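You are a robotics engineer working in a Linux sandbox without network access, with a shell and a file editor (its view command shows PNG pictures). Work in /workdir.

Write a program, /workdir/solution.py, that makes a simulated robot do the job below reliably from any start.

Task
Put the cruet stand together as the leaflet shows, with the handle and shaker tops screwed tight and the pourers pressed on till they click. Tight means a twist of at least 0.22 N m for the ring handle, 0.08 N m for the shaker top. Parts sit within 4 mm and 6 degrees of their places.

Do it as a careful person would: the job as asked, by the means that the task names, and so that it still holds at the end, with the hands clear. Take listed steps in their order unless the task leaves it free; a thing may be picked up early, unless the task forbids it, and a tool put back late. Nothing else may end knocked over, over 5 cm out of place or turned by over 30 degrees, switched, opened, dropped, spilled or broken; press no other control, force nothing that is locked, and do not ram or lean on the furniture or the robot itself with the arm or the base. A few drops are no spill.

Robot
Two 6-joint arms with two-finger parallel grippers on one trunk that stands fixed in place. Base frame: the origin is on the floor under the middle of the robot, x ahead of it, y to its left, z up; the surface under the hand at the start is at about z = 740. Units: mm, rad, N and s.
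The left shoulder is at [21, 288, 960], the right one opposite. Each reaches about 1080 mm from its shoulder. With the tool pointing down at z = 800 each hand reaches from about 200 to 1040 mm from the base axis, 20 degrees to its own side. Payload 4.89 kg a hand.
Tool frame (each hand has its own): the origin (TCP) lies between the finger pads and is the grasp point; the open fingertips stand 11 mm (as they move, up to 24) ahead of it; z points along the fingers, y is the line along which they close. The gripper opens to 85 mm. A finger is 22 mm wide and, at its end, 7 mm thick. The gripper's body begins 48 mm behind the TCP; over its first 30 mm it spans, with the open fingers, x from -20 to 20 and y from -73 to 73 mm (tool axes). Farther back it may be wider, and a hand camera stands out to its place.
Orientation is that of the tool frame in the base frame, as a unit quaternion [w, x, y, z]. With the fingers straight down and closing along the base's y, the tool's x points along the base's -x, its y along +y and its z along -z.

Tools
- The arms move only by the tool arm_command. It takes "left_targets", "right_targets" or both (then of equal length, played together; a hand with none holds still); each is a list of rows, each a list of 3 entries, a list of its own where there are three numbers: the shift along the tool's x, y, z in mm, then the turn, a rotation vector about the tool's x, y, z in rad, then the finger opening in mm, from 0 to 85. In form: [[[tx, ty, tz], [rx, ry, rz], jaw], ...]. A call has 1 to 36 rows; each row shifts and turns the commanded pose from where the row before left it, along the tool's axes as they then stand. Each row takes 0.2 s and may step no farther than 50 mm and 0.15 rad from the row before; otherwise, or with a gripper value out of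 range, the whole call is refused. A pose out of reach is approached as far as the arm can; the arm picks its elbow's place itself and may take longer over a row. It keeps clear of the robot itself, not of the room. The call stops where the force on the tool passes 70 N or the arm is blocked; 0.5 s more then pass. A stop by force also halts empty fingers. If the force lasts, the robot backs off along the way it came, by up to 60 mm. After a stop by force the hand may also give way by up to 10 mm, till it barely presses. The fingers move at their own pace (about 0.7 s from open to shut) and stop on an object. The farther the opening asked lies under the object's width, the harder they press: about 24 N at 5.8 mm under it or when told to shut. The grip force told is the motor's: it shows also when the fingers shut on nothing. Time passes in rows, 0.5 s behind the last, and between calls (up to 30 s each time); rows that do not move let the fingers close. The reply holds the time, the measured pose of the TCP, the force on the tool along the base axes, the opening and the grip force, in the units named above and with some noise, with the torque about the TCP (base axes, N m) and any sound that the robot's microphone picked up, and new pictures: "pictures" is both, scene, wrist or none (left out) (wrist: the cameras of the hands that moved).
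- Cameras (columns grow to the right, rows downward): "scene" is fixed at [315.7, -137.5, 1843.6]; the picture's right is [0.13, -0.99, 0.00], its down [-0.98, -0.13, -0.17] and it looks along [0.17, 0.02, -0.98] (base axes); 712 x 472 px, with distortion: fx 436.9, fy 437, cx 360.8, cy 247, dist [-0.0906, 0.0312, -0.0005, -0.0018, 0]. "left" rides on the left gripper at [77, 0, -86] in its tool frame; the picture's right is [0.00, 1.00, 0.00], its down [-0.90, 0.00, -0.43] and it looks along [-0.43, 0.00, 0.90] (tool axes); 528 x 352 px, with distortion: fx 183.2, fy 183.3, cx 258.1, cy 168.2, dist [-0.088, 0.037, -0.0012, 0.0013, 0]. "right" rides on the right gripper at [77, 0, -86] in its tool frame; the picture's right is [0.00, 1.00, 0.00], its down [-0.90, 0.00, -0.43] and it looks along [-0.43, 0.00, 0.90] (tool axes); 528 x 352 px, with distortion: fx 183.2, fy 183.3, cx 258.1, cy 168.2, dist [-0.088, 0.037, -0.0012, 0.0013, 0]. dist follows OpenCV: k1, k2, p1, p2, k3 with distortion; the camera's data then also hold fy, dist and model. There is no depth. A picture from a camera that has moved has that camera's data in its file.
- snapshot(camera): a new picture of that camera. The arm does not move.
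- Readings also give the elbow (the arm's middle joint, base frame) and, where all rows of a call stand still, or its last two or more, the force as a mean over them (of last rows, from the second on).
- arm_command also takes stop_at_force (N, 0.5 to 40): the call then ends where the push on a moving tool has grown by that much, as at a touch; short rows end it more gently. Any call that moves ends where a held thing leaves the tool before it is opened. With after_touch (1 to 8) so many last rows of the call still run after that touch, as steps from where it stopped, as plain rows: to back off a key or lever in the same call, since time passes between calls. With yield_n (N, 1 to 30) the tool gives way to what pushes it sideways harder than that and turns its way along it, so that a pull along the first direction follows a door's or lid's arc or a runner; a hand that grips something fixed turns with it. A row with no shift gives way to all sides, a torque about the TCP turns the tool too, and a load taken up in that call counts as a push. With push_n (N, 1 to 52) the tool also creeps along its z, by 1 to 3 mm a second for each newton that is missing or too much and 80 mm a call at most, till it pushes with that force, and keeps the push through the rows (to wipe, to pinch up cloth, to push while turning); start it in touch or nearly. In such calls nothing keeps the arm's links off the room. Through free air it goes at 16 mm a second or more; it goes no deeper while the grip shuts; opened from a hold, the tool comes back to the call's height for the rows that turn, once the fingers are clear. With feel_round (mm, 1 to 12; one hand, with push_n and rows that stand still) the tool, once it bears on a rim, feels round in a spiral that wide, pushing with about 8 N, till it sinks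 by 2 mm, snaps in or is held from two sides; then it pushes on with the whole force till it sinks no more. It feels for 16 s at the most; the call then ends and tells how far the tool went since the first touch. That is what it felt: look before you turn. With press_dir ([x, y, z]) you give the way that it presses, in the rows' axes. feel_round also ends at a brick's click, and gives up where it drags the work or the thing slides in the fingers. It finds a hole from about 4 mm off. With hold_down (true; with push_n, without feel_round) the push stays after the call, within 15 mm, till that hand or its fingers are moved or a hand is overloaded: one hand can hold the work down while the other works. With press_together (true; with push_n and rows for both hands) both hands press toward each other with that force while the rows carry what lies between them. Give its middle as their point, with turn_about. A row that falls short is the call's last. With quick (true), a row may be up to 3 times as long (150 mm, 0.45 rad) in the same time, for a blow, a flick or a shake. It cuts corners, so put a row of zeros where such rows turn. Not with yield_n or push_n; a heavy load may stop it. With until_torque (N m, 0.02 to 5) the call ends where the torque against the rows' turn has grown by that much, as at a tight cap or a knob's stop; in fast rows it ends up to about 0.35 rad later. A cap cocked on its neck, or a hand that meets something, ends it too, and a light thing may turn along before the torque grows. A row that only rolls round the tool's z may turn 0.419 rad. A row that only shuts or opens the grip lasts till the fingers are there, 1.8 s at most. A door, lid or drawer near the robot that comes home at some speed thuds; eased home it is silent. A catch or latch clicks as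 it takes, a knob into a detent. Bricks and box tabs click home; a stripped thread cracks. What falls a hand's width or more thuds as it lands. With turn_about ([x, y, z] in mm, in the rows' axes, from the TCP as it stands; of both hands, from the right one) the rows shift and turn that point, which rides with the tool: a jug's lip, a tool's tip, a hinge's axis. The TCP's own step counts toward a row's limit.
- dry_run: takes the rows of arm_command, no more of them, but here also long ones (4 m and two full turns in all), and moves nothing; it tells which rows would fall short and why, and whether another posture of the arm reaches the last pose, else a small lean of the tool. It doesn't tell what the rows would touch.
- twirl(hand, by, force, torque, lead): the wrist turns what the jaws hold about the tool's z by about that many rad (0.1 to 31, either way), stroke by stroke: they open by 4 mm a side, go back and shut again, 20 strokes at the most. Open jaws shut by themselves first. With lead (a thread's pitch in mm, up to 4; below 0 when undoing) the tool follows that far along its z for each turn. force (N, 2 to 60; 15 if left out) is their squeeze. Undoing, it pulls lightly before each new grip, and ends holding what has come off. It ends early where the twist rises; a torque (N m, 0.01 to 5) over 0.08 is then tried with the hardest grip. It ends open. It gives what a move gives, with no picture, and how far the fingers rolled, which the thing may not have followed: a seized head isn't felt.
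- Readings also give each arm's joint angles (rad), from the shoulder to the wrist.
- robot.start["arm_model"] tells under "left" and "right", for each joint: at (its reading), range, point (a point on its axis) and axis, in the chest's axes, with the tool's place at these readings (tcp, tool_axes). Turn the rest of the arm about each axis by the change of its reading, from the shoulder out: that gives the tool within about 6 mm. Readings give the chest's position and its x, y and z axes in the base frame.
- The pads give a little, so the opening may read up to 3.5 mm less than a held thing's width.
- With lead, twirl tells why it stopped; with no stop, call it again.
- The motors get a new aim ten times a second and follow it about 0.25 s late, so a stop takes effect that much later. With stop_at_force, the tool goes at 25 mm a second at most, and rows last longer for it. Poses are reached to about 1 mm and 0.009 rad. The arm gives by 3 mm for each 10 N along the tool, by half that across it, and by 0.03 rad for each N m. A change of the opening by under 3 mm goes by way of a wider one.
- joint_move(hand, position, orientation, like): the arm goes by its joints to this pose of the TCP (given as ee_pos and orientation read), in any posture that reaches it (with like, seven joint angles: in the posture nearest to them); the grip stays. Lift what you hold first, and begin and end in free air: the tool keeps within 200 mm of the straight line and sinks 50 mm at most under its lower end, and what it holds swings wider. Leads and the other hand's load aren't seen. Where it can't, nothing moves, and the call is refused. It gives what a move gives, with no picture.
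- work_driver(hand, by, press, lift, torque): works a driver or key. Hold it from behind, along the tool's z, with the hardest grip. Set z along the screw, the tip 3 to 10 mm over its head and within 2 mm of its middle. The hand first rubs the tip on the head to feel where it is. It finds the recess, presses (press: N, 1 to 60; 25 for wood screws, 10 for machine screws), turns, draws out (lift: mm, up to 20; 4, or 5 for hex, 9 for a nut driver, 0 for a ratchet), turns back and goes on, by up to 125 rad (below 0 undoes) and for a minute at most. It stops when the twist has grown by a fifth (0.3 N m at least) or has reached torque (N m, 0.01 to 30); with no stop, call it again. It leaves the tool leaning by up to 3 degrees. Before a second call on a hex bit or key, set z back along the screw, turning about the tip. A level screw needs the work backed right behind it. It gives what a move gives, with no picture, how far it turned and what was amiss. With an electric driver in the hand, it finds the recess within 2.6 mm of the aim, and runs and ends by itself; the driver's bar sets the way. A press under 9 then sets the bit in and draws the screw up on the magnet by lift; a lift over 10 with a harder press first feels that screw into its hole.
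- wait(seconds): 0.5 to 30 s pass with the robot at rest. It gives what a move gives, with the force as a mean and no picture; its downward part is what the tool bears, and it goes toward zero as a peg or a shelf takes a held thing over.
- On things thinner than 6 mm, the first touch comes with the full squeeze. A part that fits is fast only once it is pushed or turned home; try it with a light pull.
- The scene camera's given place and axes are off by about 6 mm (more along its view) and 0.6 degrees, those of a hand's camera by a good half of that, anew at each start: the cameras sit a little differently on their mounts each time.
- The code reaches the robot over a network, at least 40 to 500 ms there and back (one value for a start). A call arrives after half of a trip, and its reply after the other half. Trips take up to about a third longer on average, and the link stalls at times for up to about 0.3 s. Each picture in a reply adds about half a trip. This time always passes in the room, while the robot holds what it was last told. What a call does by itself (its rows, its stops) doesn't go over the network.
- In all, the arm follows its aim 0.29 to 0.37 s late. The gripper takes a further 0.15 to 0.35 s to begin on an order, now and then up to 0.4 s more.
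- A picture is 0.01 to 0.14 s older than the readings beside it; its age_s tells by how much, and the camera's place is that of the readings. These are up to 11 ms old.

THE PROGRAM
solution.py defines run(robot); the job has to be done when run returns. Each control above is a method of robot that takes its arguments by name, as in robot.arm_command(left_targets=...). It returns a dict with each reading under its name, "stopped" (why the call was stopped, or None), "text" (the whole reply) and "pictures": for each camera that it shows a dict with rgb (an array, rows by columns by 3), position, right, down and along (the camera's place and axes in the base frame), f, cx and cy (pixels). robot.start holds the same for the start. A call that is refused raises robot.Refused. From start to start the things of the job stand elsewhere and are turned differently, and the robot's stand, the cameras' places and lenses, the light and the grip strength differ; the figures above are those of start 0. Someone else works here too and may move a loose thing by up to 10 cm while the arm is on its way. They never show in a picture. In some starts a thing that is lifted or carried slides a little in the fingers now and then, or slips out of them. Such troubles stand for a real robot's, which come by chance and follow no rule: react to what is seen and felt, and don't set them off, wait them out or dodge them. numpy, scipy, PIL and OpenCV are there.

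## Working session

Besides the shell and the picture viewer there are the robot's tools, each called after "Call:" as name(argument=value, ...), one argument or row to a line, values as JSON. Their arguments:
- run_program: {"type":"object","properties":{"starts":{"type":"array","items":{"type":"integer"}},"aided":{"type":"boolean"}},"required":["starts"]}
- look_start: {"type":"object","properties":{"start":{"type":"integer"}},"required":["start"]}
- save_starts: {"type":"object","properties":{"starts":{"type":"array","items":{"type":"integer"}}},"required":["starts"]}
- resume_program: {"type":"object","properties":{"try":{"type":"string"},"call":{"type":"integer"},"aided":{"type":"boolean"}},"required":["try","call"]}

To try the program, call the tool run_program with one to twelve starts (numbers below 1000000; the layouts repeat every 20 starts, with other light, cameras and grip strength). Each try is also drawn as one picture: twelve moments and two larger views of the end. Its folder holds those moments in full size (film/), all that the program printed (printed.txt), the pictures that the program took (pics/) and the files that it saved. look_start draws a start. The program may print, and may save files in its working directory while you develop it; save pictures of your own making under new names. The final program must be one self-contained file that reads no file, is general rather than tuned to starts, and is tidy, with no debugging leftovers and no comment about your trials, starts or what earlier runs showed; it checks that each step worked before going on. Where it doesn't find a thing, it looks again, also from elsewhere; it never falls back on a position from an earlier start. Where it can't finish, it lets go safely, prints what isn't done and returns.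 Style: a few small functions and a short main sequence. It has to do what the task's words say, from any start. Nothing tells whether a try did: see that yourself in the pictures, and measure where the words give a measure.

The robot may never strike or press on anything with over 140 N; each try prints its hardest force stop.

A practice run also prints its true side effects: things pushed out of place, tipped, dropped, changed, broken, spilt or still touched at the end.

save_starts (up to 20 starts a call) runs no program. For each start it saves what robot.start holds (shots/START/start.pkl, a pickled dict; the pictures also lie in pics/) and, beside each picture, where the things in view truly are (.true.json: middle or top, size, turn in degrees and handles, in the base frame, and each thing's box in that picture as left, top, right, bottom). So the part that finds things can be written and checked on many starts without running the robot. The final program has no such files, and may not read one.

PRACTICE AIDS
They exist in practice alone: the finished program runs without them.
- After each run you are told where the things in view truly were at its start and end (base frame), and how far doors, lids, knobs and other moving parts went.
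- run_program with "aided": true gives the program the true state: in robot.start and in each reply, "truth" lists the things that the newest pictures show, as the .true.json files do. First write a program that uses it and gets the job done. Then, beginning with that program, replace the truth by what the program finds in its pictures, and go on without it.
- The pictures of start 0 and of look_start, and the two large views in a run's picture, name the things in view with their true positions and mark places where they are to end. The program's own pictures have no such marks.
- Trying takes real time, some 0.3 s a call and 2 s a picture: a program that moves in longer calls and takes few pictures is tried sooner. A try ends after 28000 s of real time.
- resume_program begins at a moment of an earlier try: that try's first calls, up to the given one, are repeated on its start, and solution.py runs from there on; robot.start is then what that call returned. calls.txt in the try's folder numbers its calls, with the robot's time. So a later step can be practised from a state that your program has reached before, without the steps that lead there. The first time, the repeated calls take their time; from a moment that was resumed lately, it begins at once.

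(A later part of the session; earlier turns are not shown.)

```bash
cd /workdir; cat src/60_hand.py src/70_room.py
```

```text
# ----------------------------------------------------------------------------------------------- moving

CRUISE = 165
STILL = [0.0, 0.0, 0.0]


class Hand:
    """One arm with its gripper and camera."""

    def __init__(self, robot, side):
        self.robot, self.side, self.sign = robot, side, 1 if side == "left" else -1
        self.jaw, self.gain, self.shyness, self.heard = 85.0, 1.0, 0.0, ""
        self.part = self.plan = None
        self.take(robot.start)
        camera = robot.start["pictures"][side]
        self.mount = inverse(self.T) @ pose(camera["position"], np.c_[camera["right"], camera["down"], camera["along"]])

    def take(self, reply):
        w, *xyz = reply[self.side + "_orientation"]
        self.T = pose(reply[self.side + "_ee_pos"], Rotation.from_quat([*xyz, w]).as_matrix())
        self.opening, self.moment = reply[self.side + "_opening"], np.array(reply[self.side + "_moment"])
        self.force = np.array(reply.get(self.side + "_mean force", reply[self.side + "_force"]))
        self.picture = reply["pictures"].get(self.side)
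        self.heard += "".join(line for line in reply["text"].splitlines() if "heard" in line)

    @property
    def roll(self):
        return roll_of(self.T, self.sign)

    def holds(self):
        return self.part is not None and abs(self.opening - self.plan.grip.width) < 5

    def send(self, rows, **options):
        """Plays rows of (shift, turn). Gives True where a limit that was asked for ended them."""
        for first in range(0, len(rows), 36):
            targets = [[list(shift), list(roll), self.jaw] for shift, roll in rows[first:first + 36]]
            reply = self.robot.arm_command(**{self.side + "_targets": targets}, **options)
            self.take(reply)
            why = reply["stopped"]
            if why and ("asked" in why or "feel_round" in options and "limit" not in why and self.holds()):
                return True
            if why and ("left the tool" not in why or self.part):
                raise Trouble(f"the {self.side} hand was stopped: {why}")
        return False

    def pause(self, rows=1, **options):
        return self.send([(STILL, STILL)] * rows, **options)

    def set_jaw(self, opening):
        self.jaw = float(opening)
        self.pause(2)

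    def move(self, *goals, step=40, **options):
        poses = [self.T]
        for goal in goals:
            poses += path(poses[-1], goal, self.sign, step) + [goal] * (len(goals) > 1)
        steps = [inverse(a) @ b for a, b in zip(poses, poses[1:])]
        return self.send([(D[:3, 3], turn_vector(D[:3, :3])) for D in steps], **options)

    def settle(self, goal, within=0.8):
        """Takes out what the arm missed a pose by. It overshoots small steps, so they are made short."""
        for _ in range(3):
            miss = inverse(self.T) @ goal
            shift, roll = miss[:3, 3], turn_vector(miss[:3, :3])
            if length(shift) > 15:
                raise Trouble(f"the {self.side} hand does not reach its place")
            if length(shift * [1, 1, 0.7]) < within and length(roll) < within / 60:
                return
            self.send([(shift - unit(shift) * min(0.6, length(shift) / 3), roll * 0.5 * (length(roll) > 0.008))])

    def twist(self, angle, step, **options):
        count = int(abs(angle) / step) + 1
        return self.send([(STILL, Z * angle / count)] * count, **options)

    def view(self):
        self.pause(pictures="wrist")
        return View(self.picture, self.T, self.opening, self.mount, self.gain)

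    def balls(self, T):
        """The balls of hand, arm and load at a pose, or None where it is out of reach."""
        balls = placed_balls(T, max(self.jaw, self.opening), self.sign)
        if balls is None or self.part is None:
            return balls
        load = apply(T @ inverse(self.plan.hold), self.part.shape.points[::4])
        return np.vstack([balls, np.c_[load, np.full(len(load), 2)]])

    def lifted(self, T, height):
        """The pose over T with hand and load at a height, drawn toward the shoulder where it is out of reach."""
        low = np.vstack(hand_balls(round(self.opening)))[:, :3]
        if self.part:
            low = np.vstack([low, apply(inverse(self.plan.hold), self.part.shape.points)])
        T = shifted(T, Z * max(0, TABLE + height - apply(T, low)[:, 2].min()))
        inward = unit((shoulder(self.sign) - T[:3, 3]) * [1, 1, 0])
        for back in range(0, 150, 15):
            if arm_balls(shifted(T, inward * back), self.sign) is not None:
                return shifted(T, inward * back)
        return T

    def way_clear(self, A, B, things, margin):
        if length((A - B)[:2, 3]) < 3 and angle_between(A, B) < 0.03:
            return True
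        balls = [self.balls(T) for T in path(A, B, self.sign, 25)]
        return all(b is not None for b in balls) and least_gaps(things, np.vstack(balls)).min() > margin

    def travel(self, goal, things, within=1.5):
        """Goes up, across and down to a pose, as low as is safe."""
        for height, detour in product(range(CRUISE, 400, 35), (False, True)):
            a, b = self.lifted(self.T, height), self.lifted(goal, height)
            via = [self.lifted(aimed([560, (a[1, 3] + b[1, 3]) / 2, a[2, 3]], -Z, 0, self.sign), height)] * detour
            corners = [self.T, a, *via, b, goal]
            margins = [0] + [8] * (1 + detour) + [0]
            if all(self.way_clear(A, B, things, m) for A, B, m in zip(corners, corners[1:], margins)):
                self.move(*corners[1:])
                return self.settle(goal, within)
        raise Trouble(f"there is no free way for the {self.side} hand")


# --------------------------------------------------------------------------------------------- the room

@dataclass(eq=False)
class Part(Thing):
    """A part with its place in the stand, the height at which it first meets the stand when lowered,
    what guides it there, and how far it has then still to be screwed down."""
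    place: tuple = (0, 0, 0)
    entry: float = 0.0
    guide: str = None
    thread: float = 0.0
    seated: bool = False
    tried: tuple = ()


def leaflet_parts():
    """The parts in the order of the leaflet's steps."""
    def part(name, shape, colour, *rest):
        return Part(name, shape, colour, None, *rest)

    return [
        part("left coaster", COASTER, "cork", (-CRUET_X, BACK_Y, DECK), 23),
        part("right coaster", COASTER, "cork", (CRUET_X, BACK_Y, DECK), 23),
        part("gallery", GALLERY, "steel", (0, 0, SHELF), 153),
        part("stem", STEM, "walnut", (0, BACK_Y, 58), 153),
        part("ring handle", HANDLE, "steel", (0, BACK_Y, 143), 153, None, 4),
        part("pot", POT, "yellow", (0, POT_Y, DECK), 56, "gallery"),
        part("liner", LINER, "blue", (0, POT_Y, 25), 74, "pot"),
        part("lid", LID, "yellow", (0, POT_Y, 81), 89, "liner"),
        part("salt shaker", SHAKER, "white", (-SHAKER_X, SHAKER_Y, DECK), 56, "gallery"),
        part("pepper shaker", SHAKER, "black", (SHAKER_X, SHAKER_Y, DECK), 56, "gallery"),
        part("salt top", TOP, "steel", (-SHAKER_X, SHAKER_Y, 82), 90, "salt shaker", 5),
        part("pepper top", TOP, "steel", (SHAKER_X, SHAKER_Y, 82), 90, "pepper shaker", 5),
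        part("green cruet", CRUET, "green", (-CRUET_X, BACK_Y, 29), 56, "gallery"),
        part("red cruet", CRUET, "red", (CRUET_X, BACK_Y, 29), 56, "gallery"),
        part("green pourer", POURER, "green", (-CRUET_X, BACK_Y, 121), 131, "green cruet"),
        part("red pourer", POURER, "red", (CRUET_X, BACK_Y, 121), 131, "red cruet")]


# First looks of each hand: x, distance from the middle toward its own side, turn outward and pitch in degrees.
SURVEY = [(460, 400, 0, -10), (460, 130, 0, -10), (620, 130, 20, -10), (620, 400, 0, -10), (780, 380, 40, 5),
          (780, 200, 0, 5), (740, 130, 70, 20), (740, 20, -40, 10), (720, 60, 0, 40)]
# Large and boldly coloured things are looked for first, so that their edges do not mislead later.
SEARCH_ORDER = [BASE, BOARD, GALLERY, CRUET, POT, LINER, SHAKER, LID, POURER, STEM, HANDLE, TOP, COASTER]
STILL_THERE, FOUND, SURE = 0.4, 0.55, 0.8


class Room:
    """The hands, and what is known of the things."""

    def __init__(self, robot):
        self.hands = [Hand(robot, side) for side in ("left", "right")]
        self.base, self.boards = Thing("base", BASE, "marble"), [Thing("board", BOARD, "slate") for _ in range(2)]
        self.parts = {part.name: part for part in leaflet_parts()}
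        self.leaflet, self.walls = Thing("leaflet", None), []
        self.area = np.array([[250.0, -570], [1000, 620]])
        self.active = self.measured_by = None

    def things(self, *but):
        but += tuple(hand.part for hand in self.hands)
        return [thing for thing in (self.leaflet, *self.boards, self.base, *self.parts.values())
                if thing.T is not None and thing not in but]

    def obstacles(self, *but):
        return self.walls + self.things(*but)

    def loose(self, *but):
        return [thing for thing in self.things(*but) if isinstance(thing, Part) and not thing.seated]

    def seat(self, part):
        """Where a part is to end, centred on what guides it."""
        T = self.base.T @ pose(part.place)
        if part.guide:
            guide = self.parts[part.guide]
            T[:2, 3] = apply(guide.T, np.subtract(part.place, guide.place))[:2]
        return T

    def in_place(self, part):
        return bool(length((part.T - self.seat(part))[:3, 3]) < 3 and lean_of(part.T) < 0.06)

    def put(self, thing, T):
        """Notes a new pose; the seated parts go with the base."""
        for part in self.parts.values():
            if part.seated and thing is self.base:
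                part.T = T @ inverse(thing.T) @ part.T
        thing.T = T

    def park(self, hand):
        y = np.clip(self.area[1, 1] - 230, 380, 520) if hand.sign > 0 else -480
        hand.travel(pose([420, y, 1090], DOWN), self.obstacles(), 10)

    def use(self, hand):
        """Gets the other hand out of the way."""
        if self.active not in (None, hand):
            self.park(self.active)
        self.active = hand
        for each in self.hands:
            each.shyness = 0.2 * (each is not hand)

    def nearest_hand(self, point):
        return min(self.hands, key=lambda hand: length(point - shoulder(hand.sign)) + 300 * hand.shyness)

    def look(self, hand, point, roll, height=80, target=None):
        """A view of a point from as near as is safe, with about a given roll of the wrist."""
        self.use(hand)
        hand.jaw = hand.jaw if hand.part else 85.0
        inward, options = unit((shoulder(hand.sign) - point) * [1, 1, 0]), []
        for up, back, more in product(range(0, 240, 30), range(0, 200, 45), (0, -0.5, 0.5, -1, 1)):
            T = aimed(point + Z * (height + up) + inward * back, -Z, roll + more, hand.sign)
            x, y, z = apply(inverse(T), point) - hand.mount[:3, 3]
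            if -0.1 * z < -x < z and abs(y) < z:
                sight = np.linspace(point, apply(T, hand.mount[:3, 3]), 50)
                hidden = target is not None and clearance(self.things(target), sight, 1.0).min() < 0
                options.append((up + 0.8 * back + 50 * abs(more) + 120 * hidden, T))
        for _, T in sorted(options, key=lambda option: option[0]):
            balls = hand.balls(T)
            if balls is not None and least_gaps(self.obstacles(), balls).min() > 14:
                hand.travel(T, self.obstacles(), 10)
                return hand.view()
        raise Trouble("there is no place to look from")

    def look_at_ends(self, hand, part):
        """Slanting views of the two ends of a part that lies."""
        views = []
        for along in np.outer([1, -1], unit(part.T[:3, 2] * (X + Y))):
            point = part.middle + along * (part.shape.height / 2 + 35)
            with suppress(Trouble):
                views.append(self.look(hand, point, roll_of(pose(point, np.c_[along, np.cross(along, Z), -Z]), hand.sign)))
        return views

    def first_looks(self, hand):
        """Flies a hand over its half of the table and calibrates its camera; gives the views and feature points."""
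        self.use(hand)
        views = []
        for x, out, yaw, pitch in SURVEY:
            axes = turn(-Z * hand.sign * yaw * DEG) @ turn(-Y * pitch * DEG) @ DOWN
            hand.move(pose([x, 60 + hand.sign * out, 965], axes))
            views.append(hand.view())
        hand.move(pose([620, 60 + hand.sign * 150, 1010], DOWN))
        hand.mount, points = calibrate(views, hand.mount)
        hand.gain = colour_gain([View(view.picture, view.tool, view.opening, hand.mount) for view in views])
        return [View(view.picture, view.tool, view.opening, hand.mount, hand.gain) for view in views], points

    def survey(self):
        """Finds the table, the walls beside and behind it, the leaflet and all the things."""
        for hand in self.hands:
            hand.move(pose([420, hand.sign * 400, 1090], DOWN))
        self.walls = [Thing("trunk", Shape(Slab((380, 380, 1600), 150)), T=np.eye(4))]
        views, points = zip(*map(self.first_looks, self.hands))
        self.map_out(sum(views, []), np.vstack(points))
        if self.missing():
            self.find(self.missing(), sum(views, []) + self.look_all_over(), self.area)
        if self.base.T is None:
            raise Trouble("the base is not to be seen")

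    def map_out(self, views, points):
        self.leaflet, self.area = find_leaflet(points), find_table(views)
        middle, size = self.area.mean(0), self.area[1] - self.area[0]
        self.walls += [Thing("table", Shape(Slab((*size + 10, 40))), "wood", pose([*middle, TABLE - 40])),
                       Thing("wall", Shape(Slab((2000, 200, 2000))), T=pose([800, self.area[1, 1] + 108, 0])),
                       Thing("wall", Shape(Slab((200, 2000, 2000))), T=pose([self.area[1, 0] + 108, 0, 0]))]
        self.find(self.missing(), views, self.area)

    def missing(self):
        return [thing for thing in (self.base, *self.boards, *self.parts.values()) if thing.T is None]

    def look_all_over(self):
        low, high = self.area[0] + 170, self.area[1] - 170
        views = []
        for row, y in enumerate(np.linspace(high[1], low[1], 4)):
            for x, roll in zip(np.linspace(low[0], high[0], 3)[::(-1) ** row], (1.2, 0, -1.2)):
                point = np.array([x, y, TABLE])
                with suppress(Trouble):
                    views.append(self.look(self.nearest_hand(point), point, roll, 230))
        return views

    def find(self, wanted, views, area, levels=(TABLE,)):
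        """Searches the views for the wanted things; True where all were found. Others keep the pose they had."""
        area = np.clip(area, self.area[0] + 12, self.area[1] - 12)
        fields, lost = {view: view.field for view in views}, sorted(wanted, key=lambda t: SEARCH_ORDER.index(t.shape))
        explain(fields, self.things(*lost))
        for level, thing in product(levels, list(lost)):
            if thing in lost:
                worth, T = search(thing, views, self.things(*lost), fields, area, level)
                if worth > FOUND:
                    self.put(thing, self.rested(thing, T, nearest_views(views, apply(T, thing.shape.middle), 5)))
                    lost.remove(thing)
                    explain(fields, [thing])
        return not lost

    def find_again(self, thing):
        """Looks for a thing round the place where it last was, and then all over the table."""
        if thing.T is not None:
            point = np.array([*thing.middle[:2], TABLE])
            hand = self.active if self.active.part else self.nearest_hand(point)
            views = [self.look(hand, point, roll, 200) for roll in (-2.1, 0, 2.1)]
            if self.review(views, point, 350, thing):
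                return
        if not self.review(self.look_all_over(), np.array([*self.area.mean(0), TABLE]), 900, thing):
            raise Trouble(f"the {thing.name} is not to be found")

    def review(self, views, point, radius, wanted=None):
        """Checks the things round a point and searches for those that have moved; True where the wanted is found."""
        lost, before = [wanted] * (wanted is not None), wanted and wanted.T
        for thing in [self.base, *self.loose()]:
            near = nearest_views(views, thing.middle, 3)
            if thing is not wanted and near and length(thing.middle - point) < radius:
                worth, count = merit(thing, thing.T, near, self.things(thing))
                if count > 50 and worth < STILL_THERE and not self.confirm(thing, near):
                    lost.append(thing)
        if self.base in lost:
            self.measured_by = None
        if lost:
            levels = TABLE + np.unique([0, DECK, SHELF, wanted.place[2]] if isinstance(wanted, Part) else [0])
            self.find(lost, views, point[:2] + np.array([[-1], [1]]) * (radius + 110), levels)
        return wanted is not None and wanted.T is not before

    def rested(self, thing, T, views):
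        """Puts a fitted pose the right way round, straight where it nearly is, and on what lies just under it."""
        T = right_way_round(thing, T, views, self.things(thing))
        if lean_of(T) < (0.11 if thing.shape.girth < 50 else 0.03):
            T = fit(thing.shape, upright(T, thing.shape.middle), views, self.things(thing), (2, 2, 2, 0, 0, 0.02),
                    (1.3, 1, 0.7))
        ground = [other for other in self.obstacles(thing)
                  if other.colour == "wood" or other.shape is BOARD is not thing.shape]
        gap = clearance(ground, apply(T, thing.shape.points)).min()
        return shifted(T, -Z * gap) if abs(gap) < 4.5 else T

    def confirm(self, thing, views):
        """Fits a thing to fresh views; False where they, or the last of them, do not show it near its pose."""
        others = self.things(thing)
        T = fit(thing.shape, thing.T, views, others, (4, 4, 3, 0.1, 0.1, 0.05))
        latest, count = merit(thing, T, views[-1:], others)
        if merit(thing, T, views, others)[0] < STILL_THERE or count > 40 and latest < 0.8 * STILL_THERE:
            return False
        self.put(thing, self.rested(thing, T, views))
        return True

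    def measure_stand(self, hand, fresh=()):
        """Measures the stand and the seated parts from two sides; gives the fresh parts that are not in place."""
        for _ in range(3):
            views = [self.look(hand, apply(self.base.T, DECK * Z), roll, 140)
                     for roll in sorted((-1.5, 1.5), key=lambda roll: abs(roll - hand.roll))]
            if self.confirm(self.base, views):
                break
            self.find_again(self.base)
        else:
            raise Trouble("the base is not to be seen")
        self.measured_by, amiss = hand, []
        steady = (2, 2, 3, 0, 0, 0.01)
        seen = fit(BASE, self.base.T, views, self.things(self.base), steady, (1.3, 1))
        guides = [part.guide for part in self.parts.values() if not part.seated]
        for part in self.parts.values():
            if part in fresh or part.seated and part.name in guides:
                T = fit(part.shape, part.T, views, self.things(part), steady)
                off = apply(inverse(seen), T[:3, 3]) - part.place
                if length(off) < 3.8 and merit(part, T, views, self.things(part))[0] > 0.8 * STILL_THERE:
                    seat = self.seat(part)[:3, 3]
                    play = (T[:3, 3] - seat) * (X + Y)
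                    part.T = pose(seat + play * np.interp(length(play), [1.2, 3], [0.8, 0]), T[:3, :3])
                elif part in fresh:
                    amiss.append(part)
        return amiss

    def free_spots(self, part):
        """Flat, free places to stand a part on, the handiest first and well apart."""
        grid = floor_grid(self.area[0] + 110, self.area[1] - 110, 20, TABLE).reshape(-1, 3)
        t, radius = np.arange(16) * np.pi / 8, max(part.shape.girth, part.shape.height / 2)
        rim = grid[:, None] + np.c_[np.cos(t), np.sin(t), 0 * t] * (radius + 12) + 4 * Z
        on = clearance([board for board in self.boards if board.T is not None], rim) < 0
        grid[on.all(1), 2] += MAT
        others = [thing for thing in self.things(part) if thing.shape is not BOARD]
        room = clearance(others, grid + 10 * Z, 200.0) - radius
        cost = 0.3 * length(grid - part.middle) + length(grid - [560, self.base.T[1, 3], TABLE]) \
            - 4 * np.minimum(room, 90)
        cost[(on.any(1) & ~on.all(1)) | (room < 30)] = np.inf
        while np.isfinite(cost.min()):
            spot = grid[cost.argmin()]
            cost[length(grid - spot) < 110] = np.inf
            yield pose(spot)
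```

```bash
cd /workdir; cat src/80_job.py
```

```text
# --------------------------------------------------------------------------------- picking and placing

def pick_up(room, part, plan):
    """Looks at a part from two sides and lifts it; False where it no longer lies as planned."""
    hand, planned = plan.hand, part.T @ plan.hold
    roll, rise = roll_of(planned, hand.sign), rise_clear(part, part.T, plan.hold)
    views = room.look_at_ends(hand, part) if 1 < lean_of(part.T) < 2.5 else []
    views.append(room.look(hand, part.middle, roll - np.copysign(1.5, roll), 80, part))
    hand.jaw = float(plan.opening)
    hand.travel(shifted(planned, Z * rise), room.obstacles(), 3)
    views.append(hand.view())
    if not room.confirm(part, views):
        print(f"The {part.name} is not where it was seen; looking for it.")
        room.find_again(part)
        return False
    if merit(part, part.T, views, room.things(part))[0] < SURE:
        room.find([part], views, part.middle[:2] + np.array([[-45], [45]]))
    room.review(views, part.middle, 200)
    T = part.T @ plan.hold
    if length((T - planned)[:3, 3]) > 12 or angle_between(T, planned) > 0.25 \
            or risk(T, plan.opening, hand.sign, room.obstacles(), rise) == np.inf:
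        return False
    part.tried += (plan,)
    hand.settle(shifted(T, Z * rise), 1.2)
    if hand.move(T, step=4, stop_at_force=8):
        raise Trouble(f"the fingers met something on their way to the {part.name}")
    hand.settle(T, 1)
    hand.set_jaw(0)
    if abs(hand.opening - plan.grip.width) > 4:
        raise Trouble(f"the fingers closed to {hand.opening:.0f} mm on the {part.name}")
    miss = inverse(T) @ hand.T
    plan.hold = plan.hold @ pose(miss[:3, 3] * (X + Z), turn(turn_vector(miss[:3, :3]) * Y))
    hand.part, hand.plan = part, plan
    hand.move(shifted(hand.T, Z * rise), step=12)
    return True


def check_hold(hand, views):
    """Notes where the views agree that the held part has slid along its axis or swung between the fingers."""
    part, believed = hand.part, inverse(hand.plan.hold)
    if not hand.holds():
        raise Trouble(f"the {part.name} has left the fingers")
    views = [View(view.picture, np.eye(4), view.opening, hand.mount, hand.gain) for view in views]
    pads = pose(Z * 14, np.c_[np.cross(Y, believed[:3, 2]), Y, believed[:3, 2]])
    T = fit(part.shape, believed, views, (), (0.15, 0.3, 4, 0.002, 0.05, 0.002), (5, 3, 2, 1.3, 1), pads)
    gains = [merit(part, T, [view], ())[0] - merit(part, believed, [view], ())[0] for view in views]
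    slid = length(apply(T, part.shape.points) - apply(believed, part.shape.points)).mean()
    if slid > 2 and min(gains) > 0.12 and np.mean(gains) > 0.24:
        print(f"The {part.name} has slid in the fingers.")
        hand.plan.hold = inverse(T)


def tool_at(hand, seat, height=0.0):
    """The pose of the tool when its part is at a height over a seat."""
    return seat @ pose(Z * height) @ spin(hand.plan.twist) @ hand.plan.attitude @ hand.plan.hold


def lower(hand, seat):
    """Lowers the held part by feel to its seat or its thread, feeling round where it lands on a rim."""
    part, up, high = hand.part, seat[:3, 2], np.inf
    goal, near = tool_at(hand, seat, part.thread), np.clip((part.entry - part.place[2]) / 3, 2, 5)
    for attempt in range(7):
        hand.move(shifted(goal, -4 * up), step=1.5, stop_at_force=10 if attempt else 6)
        before, high = high, (hand.T - goal)[:3, 3] @ up
        if high > 2 and before - high < 1:
            if high < near:
                return
            hand.pause(2, push_n=8, feel_round=4, press_dir=list(-up @ hand.T[:3, :3]))
            high = (hand.T - goal)[:3, 3] @ up
            goal = shifted(hand.T, -high * up)
        if high < 2:
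            return
    raise Trouble(f"the {part.name} does not go down to its place")


def let_go(hand, seat):
    """Opens the fingers and lifts them off the part."""
    part, plan = hand.part, hand.plan
    part.T, hand.part = standing(hand.T @ inverse(plan.attitude @ plan.hold), seat[:3, 3]) @ plan.attitude, None
    hand.set_jaw(plan.grip.width + 9)
    hand.move(shifted(hand.T, Z * rise_clear(part, part.T, plan.hold)), step=12)


def set_down(room, hand, spot):
    hand.travel(tool_at(hand, spot, 90), room.obstacles(), 10)
    views = [hand.view()]
    hand.move(tool_at(hand, spot, 25), step=12)
    check_hold(hand, views + [hand.view()])
    hand.move(tool_at(hand, spot, 15))
    hand.move(tool_at(hand, spot, -6), step=1.5, stop_at_force=4)
    hand.part.tried = ()
    let_go(hand, spot)


def set_aside(room, part):
    """Stands a part on a free spot, or else lays it there; False where no hand can get at it."""
    ways = [False] + [True] * (lean_of(part.T) > 1 and part.shape in SIDE_GRIPS)
    for lay, spot in product(ways, islice(room.free_spots(part), 4)):
        grips = GRIPS[part.shape] + (SIDE_GRIPS[part.shape] if lay else [])
        plan = plan_move(part, spot, room.hands, room.obstacles(part), 40, grips, lay)
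        if plan:
            print(f"{'Laying' if lay else 'Standing'} the {part.name} on a free spot.")
            if pick_up(room, part, plan):
                set_down(room, plan.hand, spot)
            return True
    return False


def resting_on(room, part):
    """A loose part that leans on a part or lies over it, if there is one."""
    above = (part.points[::3] + Z * np.arange(6, 100, 6)[:, None, None]).reshape(-1, 3)
    for other in room.loose(part):
        leans = 0.15 < lean_of(other.T) < 1.2 and other.middle[2] > part.middle[2] - 5 \
            and other.shape.height > 2 * other.shape.girth and clearance([other], part.points).min() < 3
        if leans or clearance([other], above).min() < -1:
            return other
    return None


def put_in(room, part, plan):
    """Carries the held part over its place, makes sure of the stand and the hold, and lowers it."""
    hand, entry = plan.hand, part.entry - part.place[2]
    if part.thread:
        first, last = free_rolls(room, hand, part, plan.hold, plan.grip.width + 9)
        plan.twist += roll_of(tool_at(hand, room.seat(part)), hand.sign) - first
    for _ in range(2):
        hand.travel(hand.lifted(tool_at(hand, room.seat(part), entry + 40), CRUISE), room.obstacles(), 4)
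        views = [hand.view()]
        if merit(room.base, room.base.T, views, room.things(room.base))[0] > STILL_THERE:
            break
        room.measure_stand(hand)
    seat = room.seat(part)
    hand.travel(tool_at(hand, seat, entry + 25), room.obstacles(), 4)
    check_hold(hand, views + [hand.view()])
    if hand.move(tool_at(hand, seat, entry + 5), step=4, stop_at_force=8):
        raise Trouble(f"the {part.name} met something over its place")
    hand.settle(tool_at(hand, seat, entry + 5))
    hand.heard = ""
    lower(hand, seat)
    if part.thread:
        hand.twist(last - hand.roll, 0.14, push_n=5)
    if part.shape is POURER:
        press_pourer(hand)
    let_go(hand, seat)


# ------------------------------------------------------------------------------------------ fastening

def free_rolls(room, hand, part, hold, opening):
    """The longest range of the wrist's roll, up to half a turn, over which the hand is free at a part's place."""
    T, things = room.seat(part) @ hold, room.obstacles(part, room.parts.get(part.guide))
    best, first = (0.0, 0.0), None
    for roll in np.arange(-2.6, 2.61, 0.1):
        balls = placed_balls(rolled(T, roll, hand.sign), opening, hand.sign, 10)
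        if balls is None or least_gaps(things, balls).min() < 2.5:
            first = None
            continue
        first = roll if first is None else first
        if min(roll - first, np.pi) > best[1] - best[0]:
            best = (first, min(roll, first + np.pi))
    if best[1] - best[0] < 0.6:
        raise Trouble(f"there is no room to turn the {part.name}")
    return best


def reach_round(room, hand, T, opening):
    """Opens the fingers and takes them to a pose round a part on the stand."""
    hand.set_jaw(opening)
    if length((T - hand.T)[:3, 3]) > 10:
        hand.travel(shifted(T, Z * 35), room.obstacles())
        if hand.move(T, step=4, stop_at_force=8):
            raise Trouble("the fingers met something on their way down")
    else:
        hand.twist(roll_of(T, hand.sign) - hand.roll, 0.3)
    hand.settle(T, 1)


def close_on(hand, width, jaw=0):
    hand.set_jaw(jaw)
    if abs(hand.opening - max(width, jaw)) > 3:
        raise Trouble(f"the fingers closed to {hand.opening:.0f} mm instead of {width}")


def twist_reaches(hand, torque):
    """Turns on in small steps; True once the twist has stayed over a torque."""
    felt = [0.0, 0.0]
    while hand.roll < 2.75 and len(felt) < 22:
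        hand.twist(0.035, 1)
        felt.append(hand.moment[2])
        if np.mean(felt[-3:]) > torque or min(felt[-2:]) > torque + 0.04:
            return True
        if len(felt) > 7 and np.mean(felt[-5:]) < 0.05:
            break
    return False


def screw_handle(room, hand, part):
    """Turns the ring between the fingers like a key, half a turn at a time, and grips it to make it tight."""
    flat = grip_at(pose(Z * 30), 6, 0, 6)
    for stroke in range(16):
        T = part.T @ flat
        reach_round(room, hand, rolled(T, (roll_of(T, hand.sign) + 2.2) % np.pi - 2.2, hand.sign), 58)
        close_on(hand, 6, 8 if stroke else 0)
        tight = hand.twist(2.0 - hand.roll, 0.14, until_torque=0.12, **({} if stroke else {"push_n": 4}))
        if tight:
            close_on(hand, 6)
            tight = twist_reaches(hand, 0.29)
        part.T = standing(hand.T @ inverse(flat), part.T[:3, 3])
        if tight:
            hand.set_jaw(30)
            return hand.move(shifted(hand.T, Z * 50), step=12)
    raise Trouble("the ring handle does not get tight")


def screw_top(room, hand, part):
    """Runs a top down its thread. The shaker then turns along, so the last turn is made pressing it on the base."""
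    around = grip_at(pose(Z * 9), 35, 0, 4.5)
    first, last = free_rolls(room, hand, part, around, 44)
    for _ in range(int(11 / (last - first)) + 1):
        reach_round(room, hand, rolled(room.seat(part) @ around, first, hand.sign), 44)
        close_on(hand, 35)
        hand.twist(last - hand.roll, 0.14, push_n=7)
    hand.set_jaw(44)
    for _ in range(4):
        if press_and_turn(room, hand, part, 0.1):
            return
    raise Trouble(f"the {part.name} does not get tight")


def press_and_turn(room, hand, part, torque):
    """Presses the fingertips on a top's dome and turns; True once the twist has stayed over a torque."""
    dome = grip_at(pose(Z * 13), 22, 0, 0)
    T, felt = room.seat(part) @ dome, []
    first, last = free_rolls(room, hand, part, dome, 26)
    hand.move(shifted(hand.T, Z * (T[2, 3] + 12 - hand.T[2, 3])), step=12)
    hand.jaw = 22.0
    over = rolled(shifted(T, Z * 12), first, hand.sign)
    hand.move(over)
    hand.settle(over)
    hand.move(over @ pose(Z * 16), step=0.8, stop_at_force=4)
    for push in (15, 25, 25, 32) + (37,) * 8:
        back = (np.r_[(T - hand.T)[:2, 3], 0] @ hand.T[:3, :3], swing(hand.T[:3, 2], T[:3, 2]) @ hand.T[:3, :3])
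        hand.send([back] + [(STILL, Z * min(0.045, (last - first) / 50) * (push > 20))] * 5, push_n=push)
        felt += [hand.moment[2]] * (push > 30)
        tight = len(felt) > 3 and np.mean(felt[-5:]) > torque
        if tight or hand.opening > 28 or hand.roll > last - 0.22:
            break
    hand.move(shifted(hand.T, Z * 15), step=4)
    hand.move(shifted(hand.T, Z * 20))
    return tight


def press_pourer(hand):
    """Pushes the held pourer till it clicks."""
    for push in (6, 10, 14):
        if "snap" in hand.heard or "click" in hand.heard:
            return
        hand.pause(5, push_n=push, press_dir=list(-Z @ hand.T[:3, :3]))
    if "snap" not in hand.heard and "click" not in hand.heard:
        raise Trouble(f"the {hand.part.name} does not click")


# ---------------------------------------------------------------------------------------------- the job

def plan_step(room, part):
    """The plan that takes a part straight to its place, or None after something was moved to make that possible."""
    if part.T is None:
        room.find_again(part)
    blocker = resting_on(room, part)
    if blocker and set_aside(room, blocker):
        return None
    if lean_of(part.T) < 0.18:
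        grips = [grip for grip in GRIPS[part.shape] if not part.thread or grip.T[2, 2] < -0.999]
        plan = plan_move(part, room.seat(part), room.hands, room.obstacles(part), part.entry - part.place[2] + 15,
                         grips, free=part.shape is not GALLERY)
        if plan:
            return plan
    gaps = {other: clearance([other], part.points).min() for other in room.loose(part)}
    for each in [part] + [other for other in sorted(gaps, key=gaps.get) if gaps[other] < 45]:
        if set_aside(room, each):
            return None
    raise Trouble(f"no hand can get at the {part.name}")


def bring(room, part):
    """One attempt to bring a part to its place."""
    plan = plan_step(room, part)
    if plan and room.measured_by is not plan.hand:
        room.measure_stand(plan.hand)
    if plan and pick_up(room, part, plan):
        put_in(room, part, plan)
        part.seated = True
        if not part.thread and room.measure_stand(plan.hand, [part]) and part.shape is not POURER:
            part.seated = False
            raise Trouble(f"the {part.name} is not seen in its place")


def fasten(room, part):
    hand = room.active
    if room.measured_by is not hand:
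        room.measure_stand(hand)
    (screw_handle if part.shape is HANDLE else screw_top)(room, hand, part)
    room.measure_stand(hand)


def free_hand(room):
    """Sets down what the hand holds, or opens it and lifts it; gives the part that it has lost, if any."""
    hand = room.active
    hand.pause()
    if hand.holds():
        hand.move(shifted(hand.T, Z * 20), step=5)
        for spot in islice(room.free_spots(hand.part), 12):
            cost, hand.plan.twist = best_twist(hand.plan, spot, room.obstacles(), 40)
            if cost < np.inf:
                return set_down(room, hand, spot)
        raise Trouble(f"there is no place to set the {hand.part.name} down")
    lost, hand.part = hand.part, None
    if lost:
        lost.T = pose([*hand.T[:2, 3], TABLE])
    hand.set_jaw(min(85, hand.opening + 9))
    hand.move(shifted(hand.T, Z * 30), step=8)
    return lost


def recover(room, part):
    """Frees the hand after trouble and finds the part again."""
    part, room.measured_by = free_hand(room) or part, None
    if not part.seated:
        room.find_again(part)
        part.seated = not part.thread and part.shape is not POURER and room.in_place(part)


def do_step(room, part):
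    """Brings a part to its place and fastens it, trying again after trouble."""
    troubled = False
    for _ in range(12):
        try:
            if troubled:
                recover(room, part)
            troubled = False
            if not part.seated:
                bring(room, part)
            if part.seated and part.thread:
                fasten(room, part)
            if part.seated:
                return print(f"The {part.name} is in place.")
        except Trouble as trouble:
            print(f"Trouble: {trouble}.")
            troubled = True
    raise Trouble(f"the {part.name} could not be put in place")


def run(robot):
    room = Room(robot)
    to_do = list(room.parts.values())
    try:
        room.survey()
        while to_do:
            do_step(room, to_do[0])
            to_do.pop(0)
    except (Trouble, robot.Refused) as trouble:
        print(f"Giving up: {trouble}. Not done:", ", ".join(part.name for part in to_do))
        with suppress(Trouble, robot.Refused):
            free_hand(room)
    with suppress(Trouble):
        room.park(room.active)
```

```bash
cd /workdir; for f in dev/dbg.py dev/rec.py dev/res.py dev/tools.py dev/ed.py tmp/sim.py tmp/par.sh tmp/r1.py tmp/d12.py tmp/tr.sh tmp/tr.py; do echo "=== $f"; cat $f; done; ls runs shots
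```

```text
=== dev/dbg.py


# ---- development only: trace to debug.txt and keep the room's state at each step
import builtins as _bi, time as _tm
DUMP = {'states': {}, 'fits': []}
_dbg = open('debug.txt', 'w')
def _n(): return len(REC.log) - 1
def note(*a):
    _bi.print('[%d %.0fs]' % (_n(), REC.log[-1][2].get('time', 0)), *a, file=_dbg); _dbg.flush()
def print(*a):
    note(*a)
    if 'dev time cap' in str(a[0]): raise SystemError('dev time cap')
    if 'is in place' not in str(a[0]): _bi.print('[%d]' % _n(), *a)
def _f(v, d=1): return np.round(np.array(v, float), d).tolist()
def _all(room): return (room.base, *room.boards, *room.parts.values())
def _state(room):
    return dict(T=[None if t.T is None else t.T.tolist() for t in _all(room)], seated=[p.seated for p in room.parts.values()],
                hands=[(h.mount.tolist(), np.array(h.gain).tolist(), h.jaw) for h in room.hands], area=room.area.tolist(),
                leaflet=(room.leaflet.T.tolist(), float(room.leaflet.shape.half[0] * 2)),
                active=room.active.side, measured=room.measured_by and room.measured_by.side)
def _load(room, st):
    for t, T in zip(_all(room), st['T']): t.T = None if T is None else np.array(T)
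    for p, s in zip(room.parts.values(), st['seated']): p.seated = s
    for h, (m, g, j) in zip(room.hands, st['hands']): h.mount, h.gain, h.jaw = np.array(m), np.array(g), j
    side = {h.side: h for h in room.hands}
    room.active, room.measured_by = side[st['active']], side.get(st['measured'])
    room.walls = [Thing("trunk", Shape(Slab((380, 380, 1600), 150)), T=np.eye(4))]
    g = globals(); a, b = g['find_leaflet'], g['find_table']
    g['find_leaflet'] = lambda p: Thing("leaflet", Shape(Slab((st['leaflet'][1], 320, 120), 1, (0, 145, -118))), T=np.array(st['leaflet'][0]))
    g['find_table'] = lambda v: np.array(st['area']); room.find = lambda *a: True
    room.map_out([], None); del room.find
    g['find_leaflet'], g['find_table'] = a, b
def _truth(thing):
    for _, _, r in REC.log[::-1][:12]:
        ts = [t for t in r.get('truth') or [] if 'centre' in t] if not isinstance(r.get('truth'), dict) else r['truth'].get('things', [])
        ts = [t for t in ts if length(np.array(t['centre']) - thing.middle) < 12]
        if ts:
            t = min(ts, key=lambda t: length(np.array(t['centre']) - thing.middle))
            return 'err %s tilt %s' % (_f(thing.middle - t['centre']), t['tilt'])
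    return ''
def _wrap(owner, name, before=None, after=None):
    old = owner[name] if isinstance(owner, dict) else getattr(owner, name)
    def new(*a, **k):
        if before: before(*a, **k)
        t0 = _tm.process_time(); r = old(*a, **k)
        if after: after(r, *a, **k)
        if _tm.process_time() - t0 > 20 and name not in ('bring', 'fasten', 'survey'): note(name, 'cpu %.0f' % (_tm.process_time() - t0))
        return r
    owner.__setitem__(name, new) if isinstance(owner, dict) else setattr(owner, name, new)
_G = globals()
_T0 = _tm.time()
def _snap(room, part):
    if _tm.time() - _T0 > 2300: raise Trouble('dev time cap')
    DUMP['states'][_n()] = dict(_state(room), at=part.name); note('--', part.name, 'seated' * part.seated)
_wrap(_G, 'bring', _snap); _wrap(_G, 'fasten', _snap)
def _plan(room, part, p):
    note('pick', part.name, _f(part.middle), 'lean %.0f' % (lean_of(part.T) / DEG), p.hand.side, 'tilt %.0f w%d/%d' % (np.degrees(np.arccos(min(1, -p.hold[2, 2]))), p.grip.width, p.opening))
_wrap(_G, 'pick_up', _plan, lambda r, room, part, p: note('  picked', r, 'opening', p.hand.opening))
def _conf(r, room, thing, views):
    note('  confirm', thing.name, r, _f(thing.middle), 'lean %.1f' % (lean_of(thing.T) / DEG), 'merit', [_f(merit(thing, thing.T, [v], room.things(thing)), 2) for v in views], _truth(thing))
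    DUMP['fits'].append((_n(), thing.name, thing.T))
_wrap(Room, 'confirm', None, _conf)
_wrap(Room, 'find', None, lambda r, room, wanted, *a: note('  find', r, [(t.name, None if t.T is None else (_f(t.middle, 0), round(lean_of(t.T) / DEG))) for t in wanted]))
def _ms(r, room, hand, fresh=()):
    for p in fresh: note('  stand', p.name, 'off', _f(apply(inverse(room.base.T), p.T[:3, 3]) - p.place), 'amiss' * (p in r), _truth(p))
_wrap(Room, 'measure_stand', None, _ms)
_wrap(_G, 'lower', None, lambda r, hand, seat: note('  lowered', _f((hand.T - tool_at(hand, seat, hand.part.thread))[:3, 3]), 'F', _f(hand.force)))
def _held(tag):
    def f(*a):
        hand = a[-2]; t = Thing(hand.part.name, hand.part.shape, T=hand.T @ inverse(hand.plan.hold))
        DUMP['fits'].append((_n(), tag + ' ' + t.name, t.T))
        if tag == 'before' or not np.allclose(t.T, DUMP['fits'][-2][2]): note('  ' + tag, _truth(t), 'lean %.1f' % (lean_of(t.T) / DEG))
    return f
_wrap(_G, 'check_hold', _held('before'), _held('held'))
_wrap(_G, 'twist_reaches', None, lambda r, hand, t: note('  twist', r, _f(hand.moment, 2)))
_wrap(_G, 'press_and_turn', None, lambda r, *a: note('  press_and_turn', r, [x[2][a[1].side + '_moment'][2] for x in REC.log[-10:-2]]))
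_wrap(_G, 'free_rolls', None, lambda r, *a: note('  rolls', _f(r)))
if 'STATE' in _G:
    Room.survey = lambda room: _load(room, STATE)
    _ds = do_step
    def do_step(room, part):
        if not part.seated or part.name == STATE['at']: _ds(room, part)
    _hi = Hand.__init__
    def _init(s, robot, side):
        robot.start['pictures'].setdefault(side, dict(position=[0, 0, 0], right=X, down=Y, along=Z)); _hi(s, robot, side)
    Hand.__init__ = _init
=== dev/rec.py


# ---- development only: record every reply
import pickle as _pk, time as _tm, traceback as _tb
class _Rec:
    def __init__(s, robot):
        s._r = robot; s.start = robot.start; s.Refused = robot.Refused; s.log = [('start', {}, robot.start)]
    def __getattr__(s, name):
        f = getattr(s._r, name)
        def g(**kw):
            r = f(**kw); s.log.append((name, kw, r)); return r
        return g
_run = run
def run(robot):
    rec = _Rec(robot); t0 = _tm.time(); globals()['REC'] = rec
    try:
        _run(rec)
    finally:
        _pk.dump(rec.log, open('log.pkl', 'wb')); _pk.dump(globals().get('DUMP'), open('dump.pkl', 'wb'))
        print('real %.0f s, cpu %.0f s, %d calls' % (_tm.time() - t0, _tm.process_time(), len(rec.log)))
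=== dev/res.py
# res.py RUN CALL: writes tmp/state.py for resuming (lists the moments without CALL)
import sys, pickle
S=pickle.load(open(f'/workdir/runs/{sys.argv[1]}/dump.pkl','rb'))['states']
if len(sys.argv)<3: print({k:v['at'] for k,v in S.items()})
else: open('/workdir/tmp/state.py','w').write('\nSTATE = '+repr(S[int(sys.argv[2])])+'\n')
=== dev/tools.py
import sys, glob, pickle, json, time, os
sys.path.insert(0,'/workdir/dev'); sys.path.insert(0,'/workdir/tmp')
from sheet import sheet, up
from tr import truth
for _f in sorted(glob.glob('/workdir/src/*.py')): exec(compile(open(_f).read(),_f,'exec'))
np.set_printoptions(precision=2, suppress=True, linewidth=200)
def loadlog(run):
    L=pickle.load(open(glob.glob(f'/workdir/runs/{run}/log.pkl')[0],'rb'))
    return [x[2] if isinstance(x,tuple) else x for x in L]
def toolpose(r,s):
    q=r[s+'_orientation']; return pose(r[s+'_ee_pos'],Rotation.from_quat([*q[1:],q[0]]).as_matrix())
_a=np.arctan2(.4305,.9026)
NOM=pose([77,0,-86],np.array([[0,1,0],[-np.cos(_a),0,-np.sin(_a)],[-np.sin(_a),0,np.cos(_a)]]).T)
def logviews(run,mounts=None):
    V=[]
    for i,r in enumerate(loadlog(run)):
        if 'left_orientation' in r: last=r
        for s in ('left','right'):
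            if s in r.get('pictures',{}):
                v=View(r['pictures'][s],toolpose(last,s),last[s+'_opening'],NOM if mounts is None else mounts[s]); v.side=s; v.i=i; V.append(v)
    return V
X0={'left':[-1.299,3.571,1.893,-0.13,0.075,0.073],'right':[0.039,3.841,-4.305,0.095,0.002,-0.165]}
M0={s:NOM@pose(x[:3],turn(np.array(x[3:])*DEG)) for s,x in X0.items()}
def overlay(v,shape,T,others=(),size=300,pad=1.25,more=(),gamma=.75):
    c=apply(T,shape.middle); uv=v.project(c); r=max(12,shape.reach*pad/v.pixel_size(c)*1.1); f=size/2/r
    A=np.array([[f,0,size/2-f*uv[0]],[0,f,size/2-f*uv[1]]])
    im=cv2.warpAffine(np.ascontiguousarray(v.rgb),A,(size,size),flags=cv2.INTER_CUBIC); im=(255*(im/255.)**gamma).astype(np.uint8)
    for k,(sh,t) in enumerate([(shape,T),*more]):
        P,_=seen_edges(sh,t,v,others)
        for p in v.project(P)*f+A[:,2]: cv2.circle(im,(int(p[0]*16),int(p[1]*16)),14,[(255,0,255),(0,255,255)][k>0],-1,cv2.LINE_AA,4)
    return im
SH={'marble cruet base':BASE,'ring gallery':GALLERY,'wooden stem':STEM,'cork coaster':COASTER,'green oil cruet':CRUET,'red vinegar cruet':CRUET,'white salt shaker':SHAKER,'black pepper shaker':SHAKER,'yellow mustard pot':POT,'blue pot liner':LINER,'yellow pot lid':LID,'ring handle':HANDLE,'green pourer':POURER,'red pourer':POURER,'shaker top':TOP}
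def truepose(t):
    sh=SH[t['name']]; R=turn(Z*t['yaw']*DEG)
    return pose(np.array(t['centre'])-R@sh.middle,R)
def survey(n):
    C=pickle.load(open('/workdir/tmp/cal.pkl','rb'))[n]
    V=logviews(f'004_start{n}',{s:C[s][0] for s in C}); G={s:colour_gain([v for v in V if v.side==s]) for s in C}; out=[]
    for v in V: w=View(v.picture,v.tool,v.opening,C[v.side][0],G[v.side]); w.side=v.side; out.append(w)
    return out
def crop(v,c,r,size=260):
    c=np.array(c,float); uv=v.project(c); f=size/2/(r/v.pixel_size(c)); A=np.array([[f,0,size/2-f*uv[0]],[0,f,size/2-f*uv[1]]])
    return cv2.warpAffine(np.ascontiguousarray(v.rgb),A,(size,size),flags=cv2.INTER_CUBIC)[::-1,::-1]
def nearest(V,c,k):
    c=np.array(c,float); return sorted([v for v in V if v.shows(c[None])[0]],key=lambda v:length(v.eye-c))[:k]
def rawlog(run): return pickle.load(open(f'/workdir/runs/{run}/log.pkl','rb'))
def dump(run): return pickle.load(open(f'/workdir/runs/{run}/dump.pkl','rb'))
def calls(run,a,b,L=None):
    L=L or rawlog(run)
    for i in range(a,b+1):
        n,kw,r=L[i]; s='left' if 'left_targets' in kw else 'right'; rows=kw[s+'_targets']
        o={k:(np.round(v,1).tolist() if k=='press_dir' else v) for k,v in kw.items() if 'targets' not in k}
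        print(i,s[0],len(rows),'j%.0f'%rows[-1][2],o or '',r[s+'_ee_pos'],'roll %.2f'%roll_of(toolpose(r,s),1 if s=='left' else -1),'F',r[s+'_force'],'M',r[s+'_moment'],'o',r[s+'_opening'],(r['stopped'] or '')[28:80].replace('the commanded pose',''),*[l for l in r['text'].splitlines() if 'heard' in l])
def runview(run,i,L=None,D=None):
    L=L or rawlog(run); st=next(iter((D or dump(run))['states'].values())); r=L[i][2]
    s=[k for k in ('left','right') if k in r['pictures']][0]; m,g,_=st['hands'][s=='right']
    v=View(r['pictures'][s],toolpose(r,s),r[s+'_opening'],np.array(m),np.array(g)); v.truth=r.get('truth'); v.side=s; return v
=== dev/ed.py
def sub(f,a,b):
    s=open(f).read(); assert s.count(a)==1,(f,a,s.count(a)); open(f,'w').write(s.replace(a,b))
def cut(f,a,b,new):
    s=open(f).read(); i=s.index(a); j=s.index(b,i) if b else len(s); open(f,'w').write(s[:i]+new+s[j:])
=== tmp/sim.py
exec(open('/workdir/dev/tools.py').read())
class Fake:
    Refused=KeyError
    def __init__(s,start): s.start=start; s.T={k:toolpose(start,k) for k in ('left','right')}; s.n=0; s.rows=0; s.pics=0; s.open={'left':85,'right':85}
    def arm_command(s,**kw):
        side='left' if 'left_targets' in kw else 'right'; s.n+=1; s.pics+='pictures' in kw
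        for sh,ro,jaw in kw[side+'_targets']:
            assert length(np.array(sh))<=50 and length(np.array(ro))<=(.15 if ro[0] or ro[1] else .41),(sh,ro); s.rows+=1
            s.T[side]=s.T[side]@pose(sh,turn(ro)); s.open[side]=jaw if jaw else W[0]
        if 'push_n' not in kw and 'stop_at_force' not in kw and arm_balls(s.T[side],1 if side=='left' else -1) is None: print('   unreachable',s.T[side][:3,3])
        r=dict(stopped='asked' if 'until_torque' in kw else None,text='heard: snap',pictures={side:s.start['pictures'][side]})
        for k in s.T:
            q=Rotation.from_matrix(s.T[k][:3,:3]).as_quat(); r.update({k+'_ee_pos':s.T[k][:3,3].copy(),k+'_orientation':[q[3],*q[:3]],k+'_opening':s.open[k],k+'_moment':[0,0,.4],k+'_force':[0,0,0]})
        return r
W=[0]
Hand.view=lambda s:(s.pause(pictures='wrist'),None)[1]
Room.confirm=lambda *a:True; Room.review=lambda *a:True; Room.find=lambda *a,**k:True
merit=lambda *a,**k:(1,100); fit=lambda sh,T,*a,**k:T; check_hold=lambda *a:None
_pu=pick_up
def pick_up(room,part,plan):
    W[0]=plan.grip.width; T=part.T@plan.hold
    print('  %s: %s tilt %.0f w%d/%d'%(part.name,plan.hand.side[0],np.degrees(np.arccos(-plan.hold[2,2])),plan.grip.width,plan.opening),end=';'); return _pu(room,part,plan)
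_rg=close_on
def close_on(hand,w,j=0): W[0]=w; _rg(hand,w,j)
def assemble(room):
    for p in room.parts.values(): do_step(room,p)
_fr=free_rolls
def free_rolls(*a): r=_fr(*a); print(' range %.0f'%np.degrees(r[1]-r[0]),end=''); return r
_print=print
def print(*a,**k):
    if 'in place.' not in str(a[:1]): _print(*a,**k)
def make(st,start):
    rob=Fake(start); room=Room(rob); room.find=lambda *a:True
    global find_table; find_table=lambda v:st['area']
    room.walls=[Thing("trunk", Shape(Slab((380, 380, 1600), 150)), T=np.eye(4))]; room.map_out([],st['points'])
    for t,T in zip((room.base,*room.boards,*room.parts.values()),st['T']): t.T=T
    for h in room.hands: h.move(pose([420, h.sign * 400, 1090], DOWN))
    room.use(room.hands[1]); return rob,room
if __name__=='__main__':
  for n in map(int,sys.argv[1].split(',')):
    t0=time.time(); rob,room=make(pickle.load(open(f'tmp/room{n}.pkl','rb')),loadlog(f'004_start{n}')[0]); print('\n== start',n)
    for p in room.parts.values():
        if lean_of(p.T)>3: p.T=pose([*p.middle[:2],749])
    try: assemble(room)
    except Trouble as e: print('GAVE UP',e)
    print('\n',rob.n,'calls',rob.pics,'pics',rob.rows*.2,'s; cpu %.0f'%(time.time()-t0))
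=== tmp/par.sh
#!/bin/bash
# par.sh script a b : two runs side by side
export OMP_NUM_THREADS=1 OPENBLAS_NUM_THREADS=1
python3 $1 $2 ${@:4} > tmp/oa.txt 2>&1 & python3 $1 $3 ${@:4} > tmp/ob.txt 2>&1; wait; cat tmp/oa.txt tmp/ob.txt
=== tmp/r1.py
exec(open('/workdir/dev/tools.py').read())
class Fake:
    def __init__(s,start): s.start=start
for n in map(int,sys.argv[1].split(',')):
    t0=time.time(); V=survey(n); C=pickle.load(open('tmp/cal.pkl','rb'))[n]
    room=Room(Fake(loadlog(f'004_start{n}')[0])); room.map_out(V,np.vstack([C[s][1] for s in C]))
    st=dict(points=np.vstack([C[s][1] for s in C]),area=room.area,T=[t.T for t in (room.base,*room.boards,*room.parts.values())])
    pickle.dump(st,open(f'tmp/room{n}.pkl','wb'))
    print(n,'%.0f s'%(time.time()-t0),'missing',[t.name for t in room.missing()],[(t.name,round(lean_of(t.T)/DEG)) for t in room.things(room.leaflet) if lean_of(t.T)>.01],[(t.name,round(t.T[2,3],1)) for t in room.things(room.leaflet) if lean_of(t.T)<.01 and min(abs(t.T[2,3]-740),abs(t.T[2,3]-749))>.3])
=== tmp/d12.py
exec(open('/workdir/dev/tools.py').read())
P={p.name:p for p in leaflet_parts()}
for run in ('019_start9','019_start3','019_start0'):
    L=rawlog(run); D=dump(run)
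    for n,name,T in D['fits']:
        if name in P and (name in('liner','pot') or lean_of(T)>1) and n<560:
            p=P[name]; sh=p.shape
            ks=[k for k in range(n-6,n+1) if L[k][2]['pictures']][-2:]; vs=[runview(run,k,L,D) for k in ks]
            G=fit(sh,flipped(sh,T),vs)
            print(run[4:],n,name,'%.0f'%(lean_of(T)/DEG),[round(float(hollowness(sh,t,vs) if name in('liner','pot') else merit(p,t,vs,())[0]),2) for t in (T,G)])
    V=[runview(run,k,L,D) for k in range(1,42) if L[k][2]['pictures']]; st=D['states'][41]
    for name,k in (('pot',8),('liner',9)):
        T=np.array(st['T'][k]); sh=P[name].shape; vs=nearest_views(V,apply(T,sh.middle),5)
        print('  survey',name,hollowness(sh,T,vs),hollowness(sh,fit(sh,flipped(sh,T),vs),vs))
=== tmp/tr.sh
#!/bin/bash
# tr.sh RUN FROM TO
awk -v a=$2 -v b=$3 '{n=substr($1,2)+0; if(n>=a&&n<=b) print}' runs/$1/debug.txt | grep -v "is in place\|rolls\|\] -- " | sed 's/ [0-9]*s\]/]/; s/, /,/g; s/\.0\([],]\)/\1/g' | cut -c1-${4:-170}
=== tmp/tr.py
import json
def truth(i):
    out=[];seen=[]
    for c in ['scene','left','right']:
        for t in json.load(open(f'/workdir/shots/{i}/pics/000_{c}.true.json'))['things']:
            k=(t['name'],tuple(t['centre']))
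            if k in seen: continue
            seen.append(k); out.append(t)
    return out
runs:
002_start0
003_start0
004_start0
004_start14
004_start18
004_start2
004_start3
004_start9
005_start0
006_start0
007_start0
008_start0
009_start0
010_start0
011_start0
012_start0
013_start0
014_start0
015_start0
016_start0
017_start0
018_start0
018_start14
018_start2
019_start0
019_start3
019_start9

shots:
0
1
10
11
12
13
14
15
16
17
18
19
2
3
4
5
6
7
8
9
```

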